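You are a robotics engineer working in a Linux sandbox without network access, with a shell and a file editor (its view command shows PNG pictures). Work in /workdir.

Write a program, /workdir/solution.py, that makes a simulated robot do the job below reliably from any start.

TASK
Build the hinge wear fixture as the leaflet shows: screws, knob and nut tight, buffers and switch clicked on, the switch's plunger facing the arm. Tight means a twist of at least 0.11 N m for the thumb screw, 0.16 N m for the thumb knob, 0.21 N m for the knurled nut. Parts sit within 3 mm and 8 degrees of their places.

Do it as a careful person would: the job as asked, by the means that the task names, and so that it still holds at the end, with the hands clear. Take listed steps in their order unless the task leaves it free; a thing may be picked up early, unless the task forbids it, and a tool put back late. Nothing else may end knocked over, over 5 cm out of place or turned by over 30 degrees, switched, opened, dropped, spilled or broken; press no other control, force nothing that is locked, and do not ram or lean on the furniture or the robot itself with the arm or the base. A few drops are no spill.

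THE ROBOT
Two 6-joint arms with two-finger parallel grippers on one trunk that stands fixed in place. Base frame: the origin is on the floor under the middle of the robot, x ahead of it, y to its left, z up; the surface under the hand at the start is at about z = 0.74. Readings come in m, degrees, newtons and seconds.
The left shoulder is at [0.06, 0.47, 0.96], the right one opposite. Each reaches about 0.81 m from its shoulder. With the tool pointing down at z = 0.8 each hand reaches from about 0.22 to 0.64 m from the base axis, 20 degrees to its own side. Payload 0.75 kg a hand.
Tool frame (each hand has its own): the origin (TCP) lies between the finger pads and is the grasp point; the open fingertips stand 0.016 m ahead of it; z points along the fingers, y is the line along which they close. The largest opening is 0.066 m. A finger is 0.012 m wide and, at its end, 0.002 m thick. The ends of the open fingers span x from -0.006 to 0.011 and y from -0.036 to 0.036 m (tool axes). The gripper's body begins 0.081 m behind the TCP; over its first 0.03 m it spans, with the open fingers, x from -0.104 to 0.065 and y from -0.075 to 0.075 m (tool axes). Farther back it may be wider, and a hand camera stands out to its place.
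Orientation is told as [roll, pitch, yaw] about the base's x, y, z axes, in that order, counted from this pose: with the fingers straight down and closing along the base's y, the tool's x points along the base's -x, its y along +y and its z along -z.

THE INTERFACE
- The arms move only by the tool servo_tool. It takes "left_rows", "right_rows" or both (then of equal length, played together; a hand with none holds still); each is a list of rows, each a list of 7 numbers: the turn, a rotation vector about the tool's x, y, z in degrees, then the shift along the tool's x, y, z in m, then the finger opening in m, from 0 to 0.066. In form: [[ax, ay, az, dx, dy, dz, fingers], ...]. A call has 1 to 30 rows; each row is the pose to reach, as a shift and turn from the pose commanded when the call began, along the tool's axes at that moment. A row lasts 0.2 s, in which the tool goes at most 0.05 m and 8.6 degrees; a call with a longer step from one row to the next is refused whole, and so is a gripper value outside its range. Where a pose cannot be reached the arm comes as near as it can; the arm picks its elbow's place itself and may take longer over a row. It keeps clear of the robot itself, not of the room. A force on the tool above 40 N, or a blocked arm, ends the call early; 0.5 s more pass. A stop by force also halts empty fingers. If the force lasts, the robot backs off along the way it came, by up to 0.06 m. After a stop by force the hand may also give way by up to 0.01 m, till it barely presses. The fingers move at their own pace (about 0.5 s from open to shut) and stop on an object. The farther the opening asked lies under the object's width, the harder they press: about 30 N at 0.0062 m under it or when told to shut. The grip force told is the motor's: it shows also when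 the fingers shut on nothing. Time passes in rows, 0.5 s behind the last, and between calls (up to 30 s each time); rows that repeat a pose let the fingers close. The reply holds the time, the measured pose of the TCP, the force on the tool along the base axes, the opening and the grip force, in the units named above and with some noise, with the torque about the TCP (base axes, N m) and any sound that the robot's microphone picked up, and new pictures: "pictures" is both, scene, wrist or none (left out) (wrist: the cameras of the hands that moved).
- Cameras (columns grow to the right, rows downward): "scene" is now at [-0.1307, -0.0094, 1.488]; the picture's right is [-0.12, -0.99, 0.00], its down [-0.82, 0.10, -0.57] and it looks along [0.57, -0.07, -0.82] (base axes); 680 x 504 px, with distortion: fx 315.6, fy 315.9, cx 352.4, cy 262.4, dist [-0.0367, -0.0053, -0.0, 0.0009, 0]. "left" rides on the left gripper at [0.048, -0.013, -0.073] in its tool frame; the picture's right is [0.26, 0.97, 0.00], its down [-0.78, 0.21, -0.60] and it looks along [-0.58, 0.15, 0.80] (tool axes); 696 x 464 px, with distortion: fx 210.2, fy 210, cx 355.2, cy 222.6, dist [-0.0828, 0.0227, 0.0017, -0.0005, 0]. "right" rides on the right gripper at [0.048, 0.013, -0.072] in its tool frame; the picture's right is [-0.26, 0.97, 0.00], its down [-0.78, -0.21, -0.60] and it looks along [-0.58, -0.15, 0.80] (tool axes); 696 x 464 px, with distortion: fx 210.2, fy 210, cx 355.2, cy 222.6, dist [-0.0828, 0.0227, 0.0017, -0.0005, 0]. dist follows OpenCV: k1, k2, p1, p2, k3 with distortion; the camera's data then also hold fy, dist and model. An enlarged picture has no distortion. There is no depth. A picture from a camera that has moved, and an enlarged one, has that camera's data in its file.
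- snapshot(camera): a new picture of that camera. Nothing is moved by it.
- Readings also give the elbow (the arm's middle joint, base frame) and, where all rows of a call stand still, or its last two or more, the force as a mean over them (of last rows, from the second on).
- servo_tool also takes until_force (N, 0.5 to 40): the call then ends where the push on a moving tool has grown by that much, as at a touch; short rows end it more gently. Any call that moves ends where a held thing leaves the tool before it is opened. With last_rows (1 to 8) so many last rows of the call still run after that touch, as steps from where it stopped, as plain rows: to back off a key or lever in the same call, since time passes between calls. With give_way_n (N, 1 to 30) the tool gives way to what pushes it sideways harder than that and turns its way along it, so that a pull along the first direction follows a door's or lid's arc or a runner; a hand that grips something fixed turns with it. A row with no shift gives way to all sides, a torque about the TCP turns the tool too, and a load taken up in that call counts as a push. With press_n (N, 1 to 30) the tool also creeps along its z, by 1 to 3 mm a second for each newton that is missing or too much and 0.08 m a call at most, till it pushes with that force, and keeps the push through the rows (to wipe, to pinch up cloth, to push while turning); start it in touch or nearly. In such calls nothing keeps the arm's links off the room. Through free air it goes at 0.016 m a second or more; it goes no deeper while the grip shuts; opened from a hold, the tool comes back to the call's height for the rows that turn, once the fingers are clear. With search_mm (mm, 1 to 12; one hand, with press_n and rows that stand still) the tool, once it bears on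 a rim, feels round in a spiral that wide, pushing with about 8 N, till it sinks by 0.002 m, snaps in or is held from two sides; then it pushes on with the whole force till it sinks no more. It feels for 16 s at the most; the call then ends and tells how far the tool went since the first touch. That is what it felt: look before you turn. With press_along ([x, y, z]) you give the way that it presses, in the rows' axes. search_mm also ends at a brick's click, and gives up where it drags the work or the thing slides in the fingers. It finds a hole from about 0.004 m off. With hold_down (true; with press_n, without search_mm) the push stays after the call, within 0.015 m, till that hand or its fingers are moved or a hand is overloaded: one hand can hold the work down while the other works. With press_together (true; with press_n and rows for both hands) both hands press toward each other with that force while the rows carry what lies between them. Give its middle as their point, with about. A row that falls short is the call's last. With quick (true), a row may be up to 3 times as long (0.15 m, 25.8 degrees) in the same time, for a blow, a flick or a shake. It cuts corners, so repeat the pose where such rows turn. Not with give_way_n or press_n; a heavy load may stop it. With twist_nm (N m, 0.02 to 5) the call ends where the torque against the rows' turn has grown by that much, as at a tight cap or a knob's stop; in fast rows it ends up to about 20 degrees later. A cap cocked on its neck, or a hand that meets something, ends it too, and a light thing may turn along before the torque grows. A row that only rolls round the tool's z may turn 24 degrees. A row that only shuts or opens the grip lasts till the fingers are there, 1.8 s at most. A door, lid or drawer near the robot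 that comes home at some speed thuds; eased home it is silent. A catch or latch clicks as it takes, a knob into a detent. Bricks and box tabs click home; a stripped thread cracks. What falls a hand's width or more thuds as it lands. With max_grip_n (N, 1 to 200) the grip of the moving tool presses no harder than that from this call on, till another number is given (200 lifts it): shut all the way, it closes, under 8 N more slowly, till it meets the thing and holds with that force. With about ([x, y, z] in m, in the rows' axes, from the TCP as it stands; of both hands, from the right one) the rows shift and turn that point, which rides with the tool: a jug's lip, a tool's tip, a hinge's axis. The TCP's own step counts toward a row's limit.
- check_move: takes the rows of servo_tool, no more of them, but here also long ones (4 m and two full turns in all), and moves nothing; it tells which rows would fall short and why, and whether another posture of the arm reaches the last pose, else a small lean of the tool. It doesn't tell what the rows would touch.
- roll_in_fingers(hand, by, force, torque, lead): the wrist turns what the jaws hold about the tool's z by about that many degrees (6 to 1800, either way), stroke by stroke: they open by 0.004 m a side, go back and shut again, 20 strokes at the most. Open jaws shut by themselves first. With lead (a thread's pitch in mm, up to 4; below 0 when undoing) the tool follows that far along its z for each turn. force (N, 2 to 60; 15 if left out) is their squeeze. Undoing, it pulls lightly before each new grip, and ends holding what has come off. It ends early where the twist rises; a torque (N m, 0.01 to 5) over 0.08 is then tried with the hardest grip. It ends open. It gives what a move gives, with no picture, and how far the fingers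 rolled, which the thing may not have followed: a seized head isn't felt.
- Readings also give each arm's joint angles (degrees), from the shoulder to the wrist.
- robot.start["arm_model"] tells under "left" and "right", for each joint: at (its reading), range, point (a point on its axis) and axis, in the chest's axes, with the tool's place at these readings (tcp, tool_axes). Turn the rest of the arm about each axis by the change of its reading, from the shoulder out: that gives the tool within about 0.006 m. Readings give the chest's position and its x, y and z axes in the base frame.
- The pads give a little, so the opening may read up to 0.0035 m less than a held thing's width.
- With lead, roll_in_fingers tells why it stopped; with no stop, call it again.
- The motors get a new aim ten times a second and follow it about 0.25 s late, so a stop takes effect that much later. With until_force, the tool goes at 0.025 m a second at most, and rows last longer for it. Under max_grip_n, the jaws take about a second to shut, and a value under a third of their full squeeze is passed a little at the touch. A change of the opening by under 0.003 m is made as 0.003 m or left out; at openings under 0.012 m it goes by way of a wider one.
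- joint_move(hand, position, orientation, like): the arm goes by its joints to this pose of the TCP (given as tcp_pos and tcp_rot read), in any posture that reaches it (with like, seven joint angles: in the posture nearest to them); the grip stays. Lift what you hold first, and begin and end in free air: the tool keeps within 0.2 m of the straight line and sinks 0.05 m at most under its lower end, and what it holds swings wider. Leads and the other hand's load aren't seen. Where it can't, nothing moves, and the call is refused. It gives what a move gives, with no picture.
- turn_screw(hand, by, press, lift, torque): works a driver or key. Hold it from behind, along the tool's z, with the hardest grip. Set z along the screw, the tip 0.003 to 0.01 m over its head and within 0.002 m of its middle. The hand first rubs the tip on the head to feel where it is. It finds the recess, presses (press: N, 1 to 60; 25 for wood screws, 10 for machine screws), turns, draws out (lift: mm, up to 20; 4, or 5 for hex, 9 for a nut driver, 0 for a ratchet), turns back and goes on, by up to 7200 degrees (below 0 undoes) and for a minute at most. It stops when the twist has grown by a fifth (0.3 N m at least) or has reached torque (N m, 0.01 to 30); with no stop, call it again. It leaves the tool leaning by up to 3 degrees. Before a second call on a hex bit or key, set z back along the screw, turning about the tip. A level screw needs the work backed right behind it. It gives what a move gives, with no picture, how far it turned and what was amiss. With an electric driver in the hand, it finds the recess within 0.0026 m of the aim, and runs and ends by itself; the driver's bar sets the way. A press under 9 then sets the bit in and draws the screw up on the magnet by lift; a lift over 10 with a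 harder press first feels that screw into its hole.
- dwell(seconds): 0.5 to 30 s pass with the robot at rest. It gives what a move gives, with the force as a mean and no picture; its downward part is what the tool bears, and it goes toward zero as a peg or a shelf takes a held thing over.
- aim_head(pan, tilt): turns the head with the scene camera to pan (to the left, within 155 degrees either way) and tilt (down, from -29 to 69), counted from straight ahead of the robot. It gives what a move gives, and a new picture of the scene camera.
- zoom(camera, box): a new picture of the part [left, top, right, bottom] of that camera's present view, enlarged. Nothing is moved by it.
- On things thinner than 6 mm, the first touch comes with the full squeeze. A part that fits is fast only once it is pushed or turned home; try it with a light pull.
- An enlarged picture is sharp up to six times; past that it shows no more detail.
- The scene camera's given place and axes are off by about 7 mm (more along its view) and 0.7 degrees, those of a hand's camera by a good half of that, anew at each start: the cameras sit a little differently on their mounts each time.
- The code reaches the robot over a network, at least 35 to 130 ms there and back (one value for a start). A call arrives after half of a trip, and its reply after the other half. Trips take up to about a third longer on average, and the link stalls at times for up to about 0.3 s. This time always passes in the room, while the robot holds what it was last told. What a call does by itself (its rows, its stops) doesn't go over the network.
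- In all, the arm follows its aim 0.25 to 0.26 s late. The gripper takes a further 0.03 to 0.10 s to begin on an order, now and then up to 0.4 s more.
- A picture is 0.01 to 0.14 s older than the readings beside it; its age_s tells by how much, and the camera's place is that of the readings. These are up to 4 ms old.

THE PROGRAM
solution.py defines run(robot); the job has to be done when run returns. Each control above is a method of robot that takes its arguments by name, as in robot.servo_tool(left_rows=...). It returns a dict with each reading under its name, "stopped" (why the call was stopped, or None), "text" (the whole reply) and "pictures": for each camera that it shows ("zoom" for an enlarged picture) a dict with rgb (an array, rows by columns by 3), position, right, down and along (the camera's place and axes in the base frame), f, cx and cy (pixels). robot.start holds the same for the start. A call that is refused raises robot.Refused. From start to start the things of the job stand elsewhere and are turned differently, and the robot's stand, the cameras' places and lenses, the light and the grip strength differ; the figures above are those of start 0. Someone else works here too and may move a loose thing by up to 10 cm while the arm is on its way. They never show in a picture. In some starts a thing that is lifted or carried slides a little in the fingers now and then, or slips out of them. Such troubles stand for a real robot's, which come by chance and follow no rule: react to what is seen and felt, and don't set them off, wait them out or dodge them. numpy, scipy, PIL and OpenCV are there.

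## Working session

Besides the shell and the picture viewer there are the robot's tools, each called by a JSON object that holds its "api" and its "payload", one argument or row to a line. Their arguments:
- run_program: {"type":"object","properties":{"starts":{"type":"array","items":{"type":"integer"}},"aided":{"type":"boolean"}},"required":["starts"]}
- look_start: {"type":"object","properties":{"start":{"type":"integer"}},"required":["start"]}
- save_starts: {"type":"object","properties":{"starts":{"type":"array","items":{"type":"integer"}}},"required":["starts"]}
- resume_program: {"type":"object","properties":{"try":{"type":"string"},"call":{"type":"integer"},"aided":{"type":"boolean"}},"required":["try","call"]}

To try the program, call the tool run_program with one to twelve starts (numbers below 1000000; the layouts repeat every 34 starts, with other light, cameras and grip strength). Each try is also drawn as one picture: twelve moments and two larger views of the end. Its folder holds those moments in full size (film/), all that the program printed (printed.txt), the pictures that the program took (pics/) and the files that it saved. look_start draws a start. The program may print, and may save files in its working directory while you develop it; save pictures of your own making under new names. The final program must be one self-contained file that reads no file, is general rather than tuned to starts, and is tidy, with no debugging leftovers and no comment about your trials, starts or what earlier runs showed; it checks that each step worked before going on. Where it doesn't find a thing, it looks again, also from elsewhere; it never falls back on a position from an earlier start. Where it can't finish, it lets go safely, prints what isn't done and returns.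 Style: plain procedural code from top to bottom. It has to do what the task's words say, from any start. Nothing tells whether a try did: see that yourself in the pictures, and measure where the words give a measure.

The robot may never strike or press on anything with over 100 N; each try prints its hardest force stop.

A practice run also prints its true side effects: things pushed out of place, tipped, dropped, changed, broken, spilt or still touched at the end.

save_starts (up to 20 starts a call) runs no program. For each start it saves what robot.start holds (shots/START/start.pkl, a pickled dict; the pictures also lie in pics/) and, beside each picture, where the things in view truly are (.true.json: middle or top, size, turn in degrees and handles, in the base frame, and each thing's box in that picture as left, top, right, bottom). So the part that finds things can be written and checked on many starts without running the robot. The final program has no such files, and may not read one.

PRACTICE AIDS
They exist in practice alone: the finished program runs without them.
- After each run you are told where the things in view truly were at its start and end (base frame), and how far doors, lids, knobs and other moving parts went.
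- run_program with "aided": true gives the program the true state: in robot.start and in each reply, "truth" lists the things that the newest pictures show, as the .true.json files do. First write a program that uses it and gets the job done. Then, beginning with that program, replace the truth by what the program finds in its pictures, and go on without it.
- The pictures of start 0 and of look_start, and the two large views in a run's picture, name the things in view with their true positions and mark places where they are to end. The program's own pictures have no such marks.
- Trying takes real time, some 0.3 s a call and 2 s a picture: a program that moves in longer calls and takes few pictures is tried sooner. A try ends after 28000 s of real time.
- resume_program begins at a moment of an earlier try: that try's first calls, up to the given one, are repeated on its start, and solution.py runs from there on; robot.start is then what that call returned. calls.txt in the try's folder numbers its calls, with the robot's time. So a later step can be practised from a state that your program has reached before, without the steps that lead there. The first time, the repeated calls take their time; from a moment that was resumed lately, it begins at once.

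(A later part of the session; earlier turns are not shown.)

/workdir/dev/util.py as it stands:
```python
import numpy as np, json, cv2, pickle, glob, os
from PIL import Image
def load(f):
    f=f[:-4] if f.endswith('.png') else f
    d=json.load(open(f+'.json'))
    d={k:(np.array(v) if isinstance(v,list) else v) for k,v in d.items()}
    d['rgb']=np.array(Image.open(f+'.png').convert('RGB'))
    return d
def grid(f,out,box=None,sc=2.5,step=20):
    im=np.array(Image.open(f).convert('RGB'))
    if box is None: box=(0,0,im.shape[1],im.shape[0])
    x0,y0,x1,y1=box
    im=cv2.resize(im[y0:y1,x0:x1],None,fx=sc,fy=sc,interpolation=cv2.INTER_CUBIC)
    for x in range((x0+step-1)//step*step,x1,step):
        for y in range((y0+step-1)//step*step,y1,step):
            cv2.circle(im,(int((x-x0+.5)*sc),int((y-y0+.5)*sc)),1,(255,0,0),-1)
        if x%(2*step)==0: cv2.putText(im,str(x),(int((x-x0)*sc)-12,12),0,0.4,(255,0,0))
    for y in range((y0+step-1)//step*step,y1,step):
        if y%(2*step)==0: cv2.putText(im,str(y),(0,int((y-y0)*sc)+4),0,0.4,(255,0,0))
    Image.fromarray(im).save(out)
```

```bash
cd /workdir/src; cat debug.py; for f in x2 x3 x4 x5 x6 x7 replay; do echo "## $f"; cat $f.py; done; cat /workdir/vw.py; cat /workdir/dev/s1.py; ls /workdir /workdir/dev /workdir/runs
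```

```text
import pickle, time, sys
from PIL import Image
np.set_printoptions(precision=2, suppress=True, linewidth=220)
LOG = []
TEXT = []
VIEWS = {}
T0 = time.time()
state.shown = 0
def say(*a):
    TEXT.append(f"[{getattr(state,'calls',0)}|{time.time()-T0:.0f}s] " + " ".join(str(x) for x in a))
def log(kind, *a):
    if kind == "send":
        r = a[2]
        LOG.append((kind, a[0], a[1], {k: v for k, v in r.items() if k not in ("pictures", "text")}))
        if r["stopped"]: say("STOPPED", r["stopped"], r["text"][:300])
        for k in r:
            if "sound" in k or "heard" in k: say("SOUND", k, r[k])
def drawn(view, *founds):
    im = view.rgb.copy()
    for found in founds:
        if found is not None and found.count:
            for u, w in zip(project(view, found.edges.points), found.weights):
                cv2.circle(im, tuple(int(a) for a in u * 16), 14, (0, 255, 0) if w > 0.5 else (255, 0, 0), -1, cv2.LINE_AA, 4)
    return im
def show(name, view, *founds):
    im = drawn(view, *founds)
    text = f"{getattr(state,'calls',0)} {name} " + " ".join(f"{f.support:.2f}/{f.count}" for f in founds if f is not None)
    cv2.putText(im, text, (4, 20), 0, 0.7, (255, 0, 255), 2)
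    state.shown += 1
    VIEWS[state.shown] = cv2.imencode(".jpg", im[..., ::-1], [1, 85])[1]
    say("view", state.shown, text)
    LOG.append(("view", name, state.calls, view.T, view.f, view.centre, [f and f.T for f in founds], {h: (a.q, a.gap) for h, a in state.arms.items()}))
class Counted:
    def __init__(self, robot):
        self.robot, self.start, self.Refused = robot, robot.start, robot.Refused
        state.calls = getattr(state, "calls", 0)
    def __getattr__(self, name):
        def call(**k):
            r = getattr(self.robot, name)(**k)
            state.calls += 1
            if "truth" in r and r["truth"]: state.truth = r["truth"]
            return r
        return call
def checkpoint(name):
    keep = {k: v for k, v in vars(state).items() if k not in ("robot", "reply", "raw")}
    pickle.dump(keep, open(f"ck_{state.calls}.pkl", "wb"))
    say("checkpoint", name, state.calls)
    dump()
def restore(robot, path):
    vars(state).update(pickle.load(open(path, "rb")))
    state.robot = robot
    if "left_tcp_pos" in robot.start: take_readings(robot.start)
def dump():
    pickle.dump(VIEWS, open("views.pkl", "wb"))
    pickle.dump(LOG, open("log.pkl", "wb")); open("say.txt", "w").write("\n".join(TEXT) + "\n")
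def truth_pose(name, k=0):
    t = [t for t in state.truth if t["name"] == name][k]
    return shift(t["centre"][0] * 1000, t["centre"][1] * 1000, t["foot_top_z"][0] * 1000 - 740) @ turn("z", t["yaw"])


NAMES = {"hinge fixture": "fixture", "pin bracket": "bracket", "thrust bearing": "bearing", "flanged bush": "bush", "spacer sleeve": "sleeve",
         "black load disc": "black disc", "silver load disc": "silver disc", "gold load disc": "gold disc", "thumb knob": "knob", "knurled nut": "nut", "count switch": "switch"}
def truth_things(truth):
    out = {}
    for t in truth:
        name = NAMES.get(t["name"], t["name"])
        if name == "thumb screw": name = "second screw" if "first screw" in out else "first screw"
        if name not in state.things: continue
        th = state.things[name]
        T = shift(t["centre"][0] * 1000, t["centre"][1] * 1000, t["centre"][2] * 1000 - 740) @ turn("z", t["yaw"]) @ turn("y", t["tilt"]) @ shift(*-th.middle)
        if t["tilt"] == 0: T[2, 3] = t["foot_top_z"][0] * 1000 - 740
        out[name] = T
    return out
def scene_look(name, point, half=120):
    p = state.robot.snapshot(camera="scene")["pictures"]["scene"] if not hasattr(state, "scene") else None
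    if p: state.scene = make_view(p["rgb"], told_pose(p), p["f"], (p["cx"], p["cy"]))
    c = project(state.scene, np.array(point, float)); r = half * pixels_per_mm(state.scene, point)
    show(name, zoomed("scene", [c[0] - r, c[1] - r * .74, c[0] + r, c[1] + r * .74]))
def tell(r):
    say("  ->", r["stopped"], "|", " / ".join(l for l in r["text"].split("\n") if not any(k in l for k in ("_tcp", "angles", "elbow", "chest", "head pan")) and not l.startswith(state.quiet))[:700])
    return r
state.quiet = "right"
def resume(robot, run, call):
    import glob
    restore(robot, glob.glob(f"/workdir/runs/{run}_*/ck_{call}.pkl")[0]); state.shown = 0
    fresh = make_things()
    for n, t in state.things.items():
        for k, v in vars(fresh[n]).items():
            if k not in ("T", "base"): setattr(t, k, v)
    return state.things
def bring(thing, seat, rise, slant=60):
    while True:
        move = route(thing, seat, rise, slant)
        pick(move.hand, thing, move.pick)
        if move.final: return move
        put_down(move.hand, move.place, move.put)
def aim(move, base, seat, depth):
    hand = move.hand; arm = state.arms[hand]
    map_room()
    entry = shift(z=depth) @ holding_pose(hand, base.T @ seat, move.put)
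    go_to(hand, joints_for(hand, shift(z=20) @ viewing_pose(hand, entry, moved(base.T @ seat, [0, 0, depth]))))
    slide(hand, shift(z=-20) @ true_tool(hand))
    check_hold(hand)
    sight_seat(hand, base)
    tool = holding_pose(hand, base.T @ seat, move.put)
    slide(hand, shift(z=depth + 14) @ tool)
    return tool, settle(hand, shift(z=depth + 4) @ tool, 0.6)
def steps(hand, tool, offset, zs):
    for z in zs:
        r = send({hand: [joints_for(hand, shift(z=z) @ tool) + offset] * 2}); say(z, miss(hand, tool), r[hand + "_force"], r[hand + "_wrist_torque"])
## x2
def look_from(hand, target, side, tilt, spin, dist, off=-0.17):
    T = tool_poses(heading(target - SHOULDER[hand]) + side, tilt, spin)
    T[:3, 3] = target - T[:3, :3] @ (state.arms[hand].mount[:3, 3] + dist * np.array([off, 0, 0.985]))
    return T
def experiment(robot):
    restore(robot, "/workdir/runs/011_start0/ck_52.pkl")
    out = []
    for hand, p in (("left", [450, 75, 150]), ("right", [420, -130, 120])):
        p = np.array(p, float); arm = state.arms[hand]
        T = shift(*p) @ tool_poses(heading(p - SHOULDER[hand]), 0, 20)
        goal = joints_for(hand, T); up = joints_for(hand, shift(0, 0, 12) @ T)
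        way = np.where(abs(goal - up) > 0.2, np.sign(goal - up), 1); run = np.maximum(abs(goal - up), [0.5, 1, 1, 1, 1, 1]) * way
        say(hand, goal, goal - up)
        travel(hand, [joints_for(hand, shift(0, 0, 60) @ T)])
        for n in (2, 8):
            corr = np.zeros(6)
            for k in range(12):
                back = goal - run - droop(goal) - way * friction(goal)
                a = goal - run - droop(goal) + way * friction(goal) + corr
                rows = (spaced(hand, [back], 0.8)) + [back] + list(np.linspace(a, a + run, n + 1))[1:] + [a + run]
                send({hand: rows})
                e = arm.q - goal; d = true_tool(hand)[:3, 3] - p
                say(n, k, e, d, corr)
                if k >= 3: corr -= e * 0.8
        q0 = arm.q
        take_readings(robot.dwell(seconds=3)); say("creep", arm.q - q0)
        for k in range(1, 13):
            g = joints_for(hand, shift(0, 0, -2 * k) @ T)
            send({hand: [g - droop(g) + way * friction(g) + corr]})
            say("down", k, arm.q - g, true_tool(hand)[:3, 3] - p)
        travel(hand, [joints_for(hand, shift(0, 0, 60) @ T), parking(hand)])
    hand = "left"
    for name, target, views in (("bracket", [715, 290, 40], [(0, 40, 150, 170), (0, 50, 0, 200), (15, 45, 90, 180), (-10, 45, -90, 190), (0, 55, -150, 170)]),
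                                ("arm", [347, 59, 20], [(0, 0, 0, 220), (0, 30, 90, 210), (40, 30, -90, 210), (-30, 35, 150, 200)]),
                                ("stud", [378, -20, 45], [(0, 40, 90, 150), (0, 40, 150, 150), (20, 50, -90, 170)]),
                                ("rack", [385, 310, 10], [(0, 0, 0, 220), (60, 25, 90, 200), (-60, 25, -90, 200), (150, 20, 150, 200), (0, 20, 150, 190)])):
        for v in views:
            T = look_from(hand, np.array(target, float), *v); q = joints_for(hand, T)
            if not comfortable(q) or T[2, 3] < 85: say("skip", name, v, q, T[:3, 3]); continue
            travel(hand, [joints_for(hand, shift(-30, 0, 70) @ true_tool(hand)), joints_for(hand, shift(-30, 0, 70) @ T), q])
            s = {"bracket": 45, "arm": 90, "stud": 22, "rack": 90}[name]
            show(name, hand_view(hand, np.array(box(-s, s, -s, s, -30, 30)) + target, 5))
    travel(hand, [joints_for(hand, shift(-30, 0, 70) @ true_tool(hand)), parking(hand)])
    for gap, spin in ((66, 0), (66, 90), (20, 0), (20, 90), (20, -80)):
        T = shift(300, -20, 290) @ tool_poses(-115, 55, spin); q = joints_for(hand, T); say(q)
        state.arms[hand].opening = gap
        travel(hand, [q])
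        p = robot.start["pictures"].get("scene") or robot.snapshot(camera="scene")["pictures"]["scene"]
        c = project(make_view(p["rgb"], told_pose(p), p["f"], (p["cx"], p["cy"])), moved(T, [0, 0, -80]))
        show("gripper", zoomed("scene", [c[0] - 95, c[1] - 70, c[0] + 95, c[1] + 70]))
    travel(hand, [parking(hand)])
## x3
def experiment(robot):
    restore(robot, "/workdir/runs/011_start0/ck_52.pkl")
    F = state.fixture
    state.things = make_things(); state.fixture = state.things["fixture"]
    truth = pickle.load(open("/workdir/runs/008_start0/log.pkl", "rb"))[2][2]["truth"]
    for n, T in truth_things(truth).items(): state.things[n].T = shift(4, 2, 0) @ T
    state.fixture.T = F
    th = state.things
    th["rack"].T = shift(374, 397, 0) @ turn("z", -90)
    th["first screw"].T = shift(503, 381, 10) @ turn("z", 200) @ turn("y", 90) @ shift(z=-14)
    th["second screw"].T = shift(306, 251, 10) @ turn("z", 55) @ turn("y", 90) @ shift(z=-14)
    th["first buffer"].T = shift(340, -168, 0); th["second buffer"].T = shift(367, -226, 0)
    for t in th.values(): t.T = tidied(t, t.T)
    state.surroundings = np.zeros(MAP_SIZE[::-1], np.float32)
    paint(state.surroundings, np.array([[585, 0], [585, 80], [635, 262], [1040, 152], [1060, 0]]), 280)
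    m = np.zeros(MAP_SIZE[::-1], np.uint8); m[:592, 115:1390] = 1
    state.spare = cv2.distanceTransform(m, cv2.DIST_L2, 3)
    for h in HANDS: anchor(h)
    checkpoint("mapped")
    seat = shift(-75, 0, 39.5)
    while True:
        move = route(th["bracket"], state.fixture.T @ seat, 30)
        hand = move.hand; arm = state.arms[hand]
        pick(hand, th["bracket"], move.pick)
        if move.final: break
        put_down(hand, move.place, move.put)
    checkpoint("picked")
    go_to(hand, joints_for(hand, shift(z=30) @ move.put))
    check_hold(hand)
    sight_seat(hand, state.fixture)
    tool = holding_pose(hand, state.fixture.T @ seat, move.put)
    settle(hand, shift(z=6) @ tool, 0.7)
    check_hold(hand)
    sight_seat(hand, state.fixture)
    tool = holding_pose(hand, state.fixture.T @ seat, move.put)
    offset = settle(hand, shift(z=6) @ tool, 0.7)
    for z in (4, 2, 0, -2, -4, -6):
        tell(send({hand: [joints_for(hand, shift(z=z) @ tool) + offset] * 2})); say(z, miss(hand, tool))
    check_hold(hand)
    let_go(hand, 50, 16)
    th["bracket"].base = state.fixture; th["bracket"].T = state.fixture.T @ seat
    sight_seat(hand, th["bracket"])
    say(to_twist(inverse(state.fixture.T @ seat) @ th["bracket"].T))
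    checkpoint("bracket")
## x4
def experiment(robot):
    th = resume(robot, "013", 98)
    screw, base, seat = th["second screw"], th["bracket"], shift(-48, -20, -8)
    move = bring(screw, base.T @ seat, 35)
    hand = move.hand; arm = state.arms[hand]
    checkpoint("picked")
    tool, offset = aim(move, base, seat, 12)
    check_hold(hand)
    checkpoint("aimed")
    steps(hand, tool, offset, (14, 11, 8, 5, 2, -2, -6))
    check_hold(hand)
    scene_look("in", moved(base.T @ seat, [0, 0, 15]), 50)
    checkpoint("in")
    let_go(hand, 35)
    scene_look("free", moved(base.T @ seat, [0, 0, 15]), 50)
    show("free", hand_view(hand, moved(screw.T, screw.cloud), 15))
    say(moved(inverse(base.T @ seat) @ screw.T, [0, 0, 0]))
    checkpoint("free")
## x5
def experiment(robot):
    th = resume(robot, "013", 54)
    for name in ("first screw", "second screw", "knob", "bush", "bearing", "sleeve", "thrust washer", "top washer", "nut", "gold disc", "black disc", "silver disc", "first buffer", "switch"):
        t = th[name]; c = centre(t); hand = "left" if c[1] > 0 else "right"; arm = state.arms[hand]; arm.opening = 66
        map_room()
        for want in (35, 72, 55):
            b, tilt, spin = grid(range(0, 360, 15), (0, 15, 30, 45), (0, 90, 180, 270))
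            T = tool_poses(b, tilt, spin); d = 135
            ray = T[:, :3, :3] @ np.array([-0.42, -0.11 * np.sign(arm.mount[1, 3]), 0.9])
            T[:, :3, 3] = c - T[:, :3, :3] @ arm.mount[:3, 3] - d * ray
            cost = tool_costs(T, 66, 20)[HANDS.index(hand)] + ((angle_between(ray, np.array([0, 0, -1.0])) - want) / 4) ** 2 + 50 * (gripper_room(shift(z=-8) @ T, 66) < 8)
            if not t.round or lean(t.T) > 45: cost += 8 * abs(ray @ (t.T[:3, 2] if t.round else t.T[:3, 1]) - (want == 55) * 0.6)
            if want != 35: cost += 4 * (ray @ last)
            k = cost.argmin(); last = ray[k]
            go_to(hand, joints_for(hand, T[k]))
            view = hand_view(hand, moved(t.T, t.cloud), 6)
            found = fit(view, t.shape, t.T, freedom(c, (1, 1, 8), (5, 5, 2)), 50, (6, 4, 3, 2, 1.5, 1))
            if found.support > 0.6: t.T = tidied(t, found.T)
            show(name, view, found)
## x6
def experiment(robot):
    th = resume(robot, "016", 132)
    screw, base, seat = th["second screw"], th["bracket"], shift(-48, -20, -8)
    hand = "left"; arm = state.arms[hand]
    screw.T = base.T @ shift(z=7) @ seat
    map_room(screw)
    tools = screw.T @ shift(z=23) @ turn("z", np.arange(0, 360, 10.)) @ TOOL_DOWN @ shift(-1, 0, -10)
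    tool = tools[abs(joints_for(hand, tools)[:, 5]).argmin()]
    arm.opening, arm.trim = 66, np.zeros(6)
    go_to(hand, joints_for(hand, shift(z=70) @ tool))
    rng = np.random.default_rng(1); D = []
    for k in range(110):
        q0 = arm.q; c = q0 - droop(q0) + friction(q0) * rng.uniform(-2.2, 2.2, 6) + 0.1 * np.clip(joints_for(hand, shift(z=70) @ tool) - q0, -1, 1)
        send({hand: [c] * 2}); D.append((c + droop(q0) - q0, c + droop(arm.q) - arm.q, arm.q - q0))
    pickle.dump(D, open("id.pkl", "wb"))
    slide(hand, shift(z=30) @ tool)
    tool = spot(hand, screw, 3) @ tool
    set_opening(hand, 32)
    slide(hand, shift(z=15) @ tool); say(miss(hand, tool))
    slide(hand, tool, 0.1); say(miss(hand, tool))
    slide(hand, tool, 0.1); say(miss(hand, tool))
    checkpoint("over")
    q = arm.q - droop(arm.q)
    for k in range(40):
        a, b = q.copy(), q.copy(); a[5] = -10; b[5] = 62
        arm.opening = 26
        send({hand: list(np.linspace(arm.command, a, 5)[1:]) + [a]})
        set_opening(hand, 0)
        r = send({hand: list(np.linspace(a, b, 7)[1:]) + [b]}, twist_nm=0.2)
        say(k, miss(hand, tool), "lag", round(b[5] - arm.q[5], 2), r[hand + "_force"], r[hand + "_wrist_torque"], round(arm.gap, 1))
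        if r["stopped"]: tell(r); break
        set_opening(hand, 26)
        if k % 5 == 0:
            T = true_tool(hand); view = hand_view(hand, moved(screw.T, screw.cloud), 15)
            f = fit(view, screw.shape, screw.T, freedom(centre(screw), 0.3, (1, 1, 3)), 20, (4, 2, 1.5, 1)); screw.T = f.T; show("rolled", view, f); say(to_twist(inverse(base.T @ seat) @ screw.T))
    checkpoint("rolled")
## x7
def experiment(robot):
    th = resume(robot, "018", 378)
    screw = th["second screw"]; hand = "left"; arm = state.arms[hand]
    q = arm.q - droop(arm.q); a = q.copy(); a[5] = -10
    set_opening(hand, 26)
    send({hand: spaced(hand, [a], 0.9) + [a]})
    set_opening(hand, 0)
    for k in range(1, 40):
        b = a + [0, 0, 0, 0, 0, 1.5 * k]
        r = send({hand: [b] * 3})
        say(1.5 * k, "lag", round(b[5] - arm.q[5], 2), r[hand + "_wrist_torque"], round(arm.gap, 1), [l for l in r["text"].split("\n") if "_" not in l and ":" in l and not l.startswith(("time", "left j", "right j", "chest", "head"))])
        if k % 8 == 1: show("turn", hand_view(hand, moved(screw.T, screw.cloud), 5))
## replay
import pickle, glob, json, os, sys
import numpy as np
from PIL import Image
def loadpic(f):
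    f=f[:-4]; d=json.load(open(f+'.json')); d={k:(np.array(v) if isinstance(v,list) else v) for k,v in d.items()}
    d['rgb']=np.array(Image.open(f+'.png').convert('RGB')); return d
def rundir(p): return sorted(glob.glob('/workdir/runs/'+p+'*'))[-1]
def views(p):
    """logged views of a run, rebuilt"""
    import lib
    d=rundir(p); L=pickle.load(open(d+'/log.pkl','rb')); out=[]
    fs=sorted(glob.glob(d+'/pics/*zoom.png'),key=lambda f:int(os.path.basename(f).split('_')[0]))
    Z=[int(x.split()[0]) for x in open(d+'/calls.txt') if x.split()[3:4]==['zoom']]
    for l in L:
        if l[0]=='view':
            c=fs[:len(fs)-sum(z>l[2] for z in Z)]
            out.append(lib.Record(name=l[1],call=l[2],file=c[-1],T=l[3],f=l[4],centre=l[5],found=l[6],arms=l[7]))
    return out
def getview(v):
    import lib
    return lib.make_view(loadpic(v.file)['rgb'],v.T,v.f,v.centre)
def refine(items,model,P,keys,rounds=(3,2,1.5,1.2,1,1),prior=2.0):
    """items: list of [view,T,errors]"""
    import lib
    P=dict(P)
    for s in rounds:
        m=model(P); D=[]
        for k in keys:
            m2=model(dict(P,**{k:P[k]+0.01})); D.append([(b.points-a.points)/0.01 for a,b in zip(m,m2)])
        H=np.eye(len(keys))/prior**2; g=np.zeros(len(keys)); rs=[]; F=[]
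        for it in items:
            f=lib.fit(it[0],m,it[1],it[2],0,(s*1.5,s)); F.append(f)
            if not f.count: continue
            k,ia,ib=f.raw[:,6:9].astype(int).T; fr=f.raw[:,9:10]; gg=f.edges.slopes@f.T[:3,:3]
            A=np.zeros((len(k),len(keys)))
            for j in range(len(keys)):
                for kk in np.unique(k):
                    q=k==kk; d=D[j][kk]; A[q,j]=((d[ia[q]]*(1-fr[q])+d[ib[q]]*fr[q])*gg[q]).sum(1)
            W=f.weights/(4*s*s); J=f.J
            Hp=(J*W[:,None]).T@J+np.eye(J.shape[1]); C=(A*W[:,None]).T@J
            H+=(A*W[:,None]).T@A-C@np.linalg.solve(Hp,C.T); g+=(A*W[:,None]).T@f.r; rs.append(f.r[f.weights>0.5])
        d=np.linalg.solve(H,g)
        for k,x in zip(keys,d): P[k]=round(float(P[k]+x),2)
    sd=np.sqrt(np.diag(np.linalg.inv(H)))
    print('rms',np.concatenate(rs).std().round(3),' '.join(f'{k}={P[k]}({s:.2f})' for k,s in zip(keys,sd)))
    return P,F
import sys,pickle,cv2,numpy as np,glob
# vw.py rundir cols scale ids(1-5,7)
d=glob.glob('/workdir/runs/'+sys.argv[1]+'*')[-1]; V=pickle.load(open(d+'/views.pkl','rb')); cols=int(sys.argv[2]); sc=float(sys.argv[3]); ids=[]
for a in sys.argv[4].split(','):
    b=[int(x) for x in a.split('-')]; ids+=range(b[0],b[-1]+1)
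ims=[]
for i in ids:
    if i not in V: continue
    m=cv2.resize(cv2.imdecode(V[i],1),None,fx=sc,fy=sc,interpolation=cv2.INTER_AREA); cv2.putText(m,str(i),(3,m.shape[0]-5),0,0.6,(0,255,255),2); ims.append(m)
w=max(m.shape[1] for m in ims);h=max(m.shape[0] for m in ims); W=np.zeros((h*((len(ims)+cols-1)//cols),w*cols,3),np.uint8)
for i,m in enumerate(ims): W[i//cols*h:i//cols*h+m.shape[0],i%cols*w:i%cols*w+m.shape[1]]=m
cv2.imwrite('/tmp/m.png',W)
from util import *
from vis0 import *
def pano(tiles):
    eye=tiles[0]['position']; f=(eye[2]-0.74)*1000
    R=np.array([[0,-1,0],[-1,0,0],[0,0,-1.]]).T
    c=np.array([760-eye[1]*1000,880-eye[0]*1000]); K=np.array([[f,0,c[0]],[0,f,c[1]],[0,0,1]])
    acc=np.zeros((740,1520,3),np.float32); wt=np.zeros((740,1520),np.float32)
    for p in tiles:
        Rp=np.stack([p['right'],p['down'],p['along']],1); Kp=np.array([[p['f'],0,p['cx']],[0,p['f'],p['cy']],[0,0,1]])
        H=K@R.T@Rp@np.linalg.inv(Kp); h,w=p['rgb'].shape[:2]
        m=np.minimum.outer(np.minimum(np.arange(h),np.arange(h)[::-1]),np.minimum(np.arange(w),np.arange(w)[::-1])).astype(np.float32)
        m=cv2.warpPerspective(m,H,(1520,740)); acc+=cv2.warpPerspective(p['rgb'],H,(1520,740),flags=cv2.INTER_CUBIC)*m[...,None]; wt+=m
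    return (acc/np.maximum(wt,1e-6)[...,None]).astype(np.uint8)
N=[0,1,2,3,4,5,7,8,12,13,17,18]
if __name__=='__main__':
    ims=[]
    for n in N:
        T=[load(f) for f in sorted(glob.glob(f'../runs/008_start{n}/pics/*zoom.png'))]
        im=pano(T); Image.fromarray(im).save(f'/tmp/pano{n}.png'); print(n,T[0]['rgb'].shape,T[0]['f'],T[0]['position'],np.median(im[300:500,200:1300].reshape(-1,3),0))
        im=cv2.resize(im,None,fx=.43,fy=.43,interpolation=cv2.INTER_AREA); cv2.putText(im,str(n),(5,20),0,0.7,(255,0,0),2); ims.append(im)
    Image.fromarray(np.vstack([np.hstack(ims[i:i+3]) for i in (0,3,6,9)])).save('/tmp/m.png')
/workdir:
dev
mont.py
pics
runs
shots
solution.py
src
start0
vw.py

/workdir/dev:
ba.py
cal0.pkl
e1.py
e2.py
g1.py
g2.py
g3.py
g4.py
g5.py
g6.py
g7.py
kin.py
s1.py
s2.py
util.py
vis0.py
x0.py
xk.py

/workdir/runs:
002_start0
003_start0
004_start0
005_start0
005_start1
006_start0
007_start13
008_start0
008_start1
008_start12
008_start13
008_start17
008_start18
008_start2
008_start3
008_start4
008_start5
008_start7
008_start8
009_start0
009_start8
010_start0
011_start0
012_start0
013_start0
014_start0
015_start0
016_start0
017_start0
018_start0
019_start0
020_start0
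```

View /workdir/start0/pics/000_scene.png

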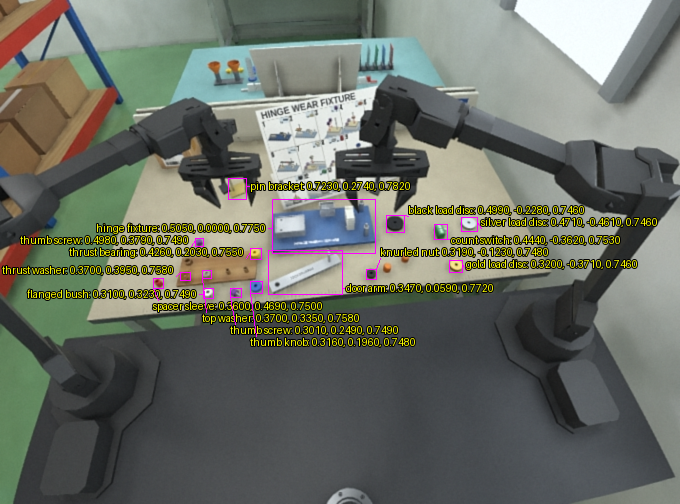

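```bash
cd /workdir/dev; cat ../runs/008_start0/solution.py | tail -40; cat s2.py; python s1.py; python - <<'E'
from PIL import Image
import numpy as np
Image.fromarray(np.vstack([np.array(Image.open(f'/tmp/pano{n}.png')) for n in (0,17)])).save('/tmp/m2.png')
E
```

```text
def jm(robot,h,p,R,**k):
    r=call(robot,'joint_move',hand=h,position=[float(x) for x in p],orientation=[float(x) for x in R2rpy(R)],**k)
    CMD[h]=(np.array(p,float),R); return r
def go(robot,h,p,R=None,g=0.066,v=0.02,w=6,hold=0,**k):
    p0,Rc=CMD[h]
    if R is None: R=Rc
    d=Rc.T@(np.array(p)-p0); rv=Rot.from_matrix(Rc.T@R).as_rotvec(degrees=True)
    n=int(min(30-hold,max(1,np.ceil(np.linalg.norm(d)/v),np.ceil(np.linalg.norm(rv)/w))))
    rows=[[float(x) for x in (*(rv*s),*(d*s),g)] for s in list(np.arange(1,n+1)/n)+[1]*hold]
    r=call(robot,'servo_tool',**{h+'_rows':rows},**k)
    CMD[h]=(np.array(p,float),R); return r
def proj(p,P):
    d=np.array(P)-p['position']; z=d@p['along']
    return p['cx']+p['f']*(d@p['right'])/z, p['cy']+p['f']*(d@p['down'])/z
def done():
    pickle.dump(LOG,open('log.pkl','wb'))
def tool(h,p,tilt=0,spin=0):
    S=np.array([0.06,0.47 if h=='left' else -0.47])
    az=np.degrees(np.arctan2(p[1]-S[1],p[0]-S[0]))
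    return Rot.from_euler('z',az,degrees=True).as_matrix()@Rot.from_euler('y',180-tilt,degrees=True).as_matrix()@Rot.from_euler('z',spin,degrees=True).as_matrix()
CAM={'left':([0.048,-0.013,-0.073],[0.26,0.97,0],[-0.78,0.21,-0.6],[-0.58,0.15,0.8]),'right':([0.048,0.013,-0.072],[-0.26,0.97,0],[-0.78,-0.21,-0.6],[-0.58,-0.15,0.8])}
def wzoom(robot,h,r,P,half):
    R=rpy2R(r[h+'_tcp_rot']); t=np.array(r[h+'_tcp_pos'])
    c,a,b,d=[np.array(x) for x in CAM[h]]
    q=R.T@(np.array(P)-t)-c
    u,v=355+210*(q@a)/(q@d),222+210*(q@b)/(q@d)
    u=np.clip(u,half,696-half); v=np.clip(v,half*2/3,464-half*2/3)
    return call(robot,'zoom',camera=h,box=[float(x) for x in (u-half,v-half*2/3,u+half,v+half*2/3)])
def run(robot):
    for h,s in (('left',1),('right',-1)):
        jm(robot,h,[0.30,0.5*s,1.05],R0)
    r=call(robot,'aim_head',pan=0,tilt=55)
    p=r['pictures']['scene']; H,W=p['rgb'].shape[:2]
    uv=np.array([proj(p,[x,y,0.74]) for x in (0.15,0.88) for y in (-0.76,0.76)])
    lo=np.maximum(uv.min(0),0); hi=np.minimum(uv.max(0),[W,H])
    w=(hi[0]-lo[0])/4+9; hh=(hi[1]-lo[1])/2+6
    for top in (lo[1],hi[1]-hh):
        for left in np.linspace(lo[0],hi[0]-w,4):
            call(robot,'zoom',camera='scene',box=[float(x) for x in (left,top,left+w,top+hh)])
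    done()
from s1 import *
np.set_printoptions(precision=2,suppress=True,linewidth=200)
rows=[]
for n in N[:12]:
    im=np.array(Image.open(f'/tmp/pano{n}.png'))
    tr=pickle.load(open(f'../runs/008_start{n}/log.pkl','rb'))[2][2]['truth']
    c=[]
    for t in tr:
        if t['name'] in('hinge fixture','door arm'): continue
        x,y,z=np.array(t['centre'])*1000; s=749/(1489-z)
        u,v=int(760-y*s),int(880-(-130+(x+130)*s))
        c.append(im[v-40:v+40,u-40:u+40])
    rows.append(np.hstack(c))
Image.fromarray(cv2.resize(np.vstack(rows),None,fx=1.3,fy=1.3,interpolation=cv2.INTER_CUBIC)).save('/tmp/m.png')
0 (507, 680, 3) 1187.4 [-1.2980e-01 -1.0000e-04  1.4883e+00] [158. 155. 137.]
1 (507, 680, 3) 1227.3 [-1.3010e-01 -1.0000e-04  1.4891e+00] [166. 158. 132.]
2 (507, 680, 3) 1366.3 [-1.301e-01  1.000e-04  1.489e+00] [172. 161. 139.]
3 (507, 680, 3) 1210.9 [-1.3020e-01 -1.0000e-04  1.4889e+00] [191. 182. 156.]
4 (507, 680, 3) 1189.1 [-1.3020e-01 -1.0000e-04  1.4889e+00] [167. 159. 138.]
5 (507, 680, 3) 1191.3 [-1.302e-01 -1.000e-04  1.489e+00] [191. 176. 151.]
7 (507, 680, 3) 1199.9 [-1.3020e-01  1.0000e-04  1.4889e+00] [153. 151. 136.]
8 (507, 680, 3) 1340.1 [-1.302e-01  1.000e-04  1.489e+00] [188. 181. 159.]
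12 (507, 680, 3) 1194.5 [-1.301e-01 -1.000e-04  1.489e+00] [150. 143. 129.]
13 (507, 680, 3) 1194.5 [-0.1302  0.      1.4889] [159. 159. 145.]
17 (507, 680, 3) 1205.6 [-1.3030e-01  1.0000e-04  1.4889e+00] [182. 166. 141.]
18 (507, 680, 3) 1329.6 [-1.3030e-01  1.0000e-04  1.4889e+00] [168. 153. 131.]
```

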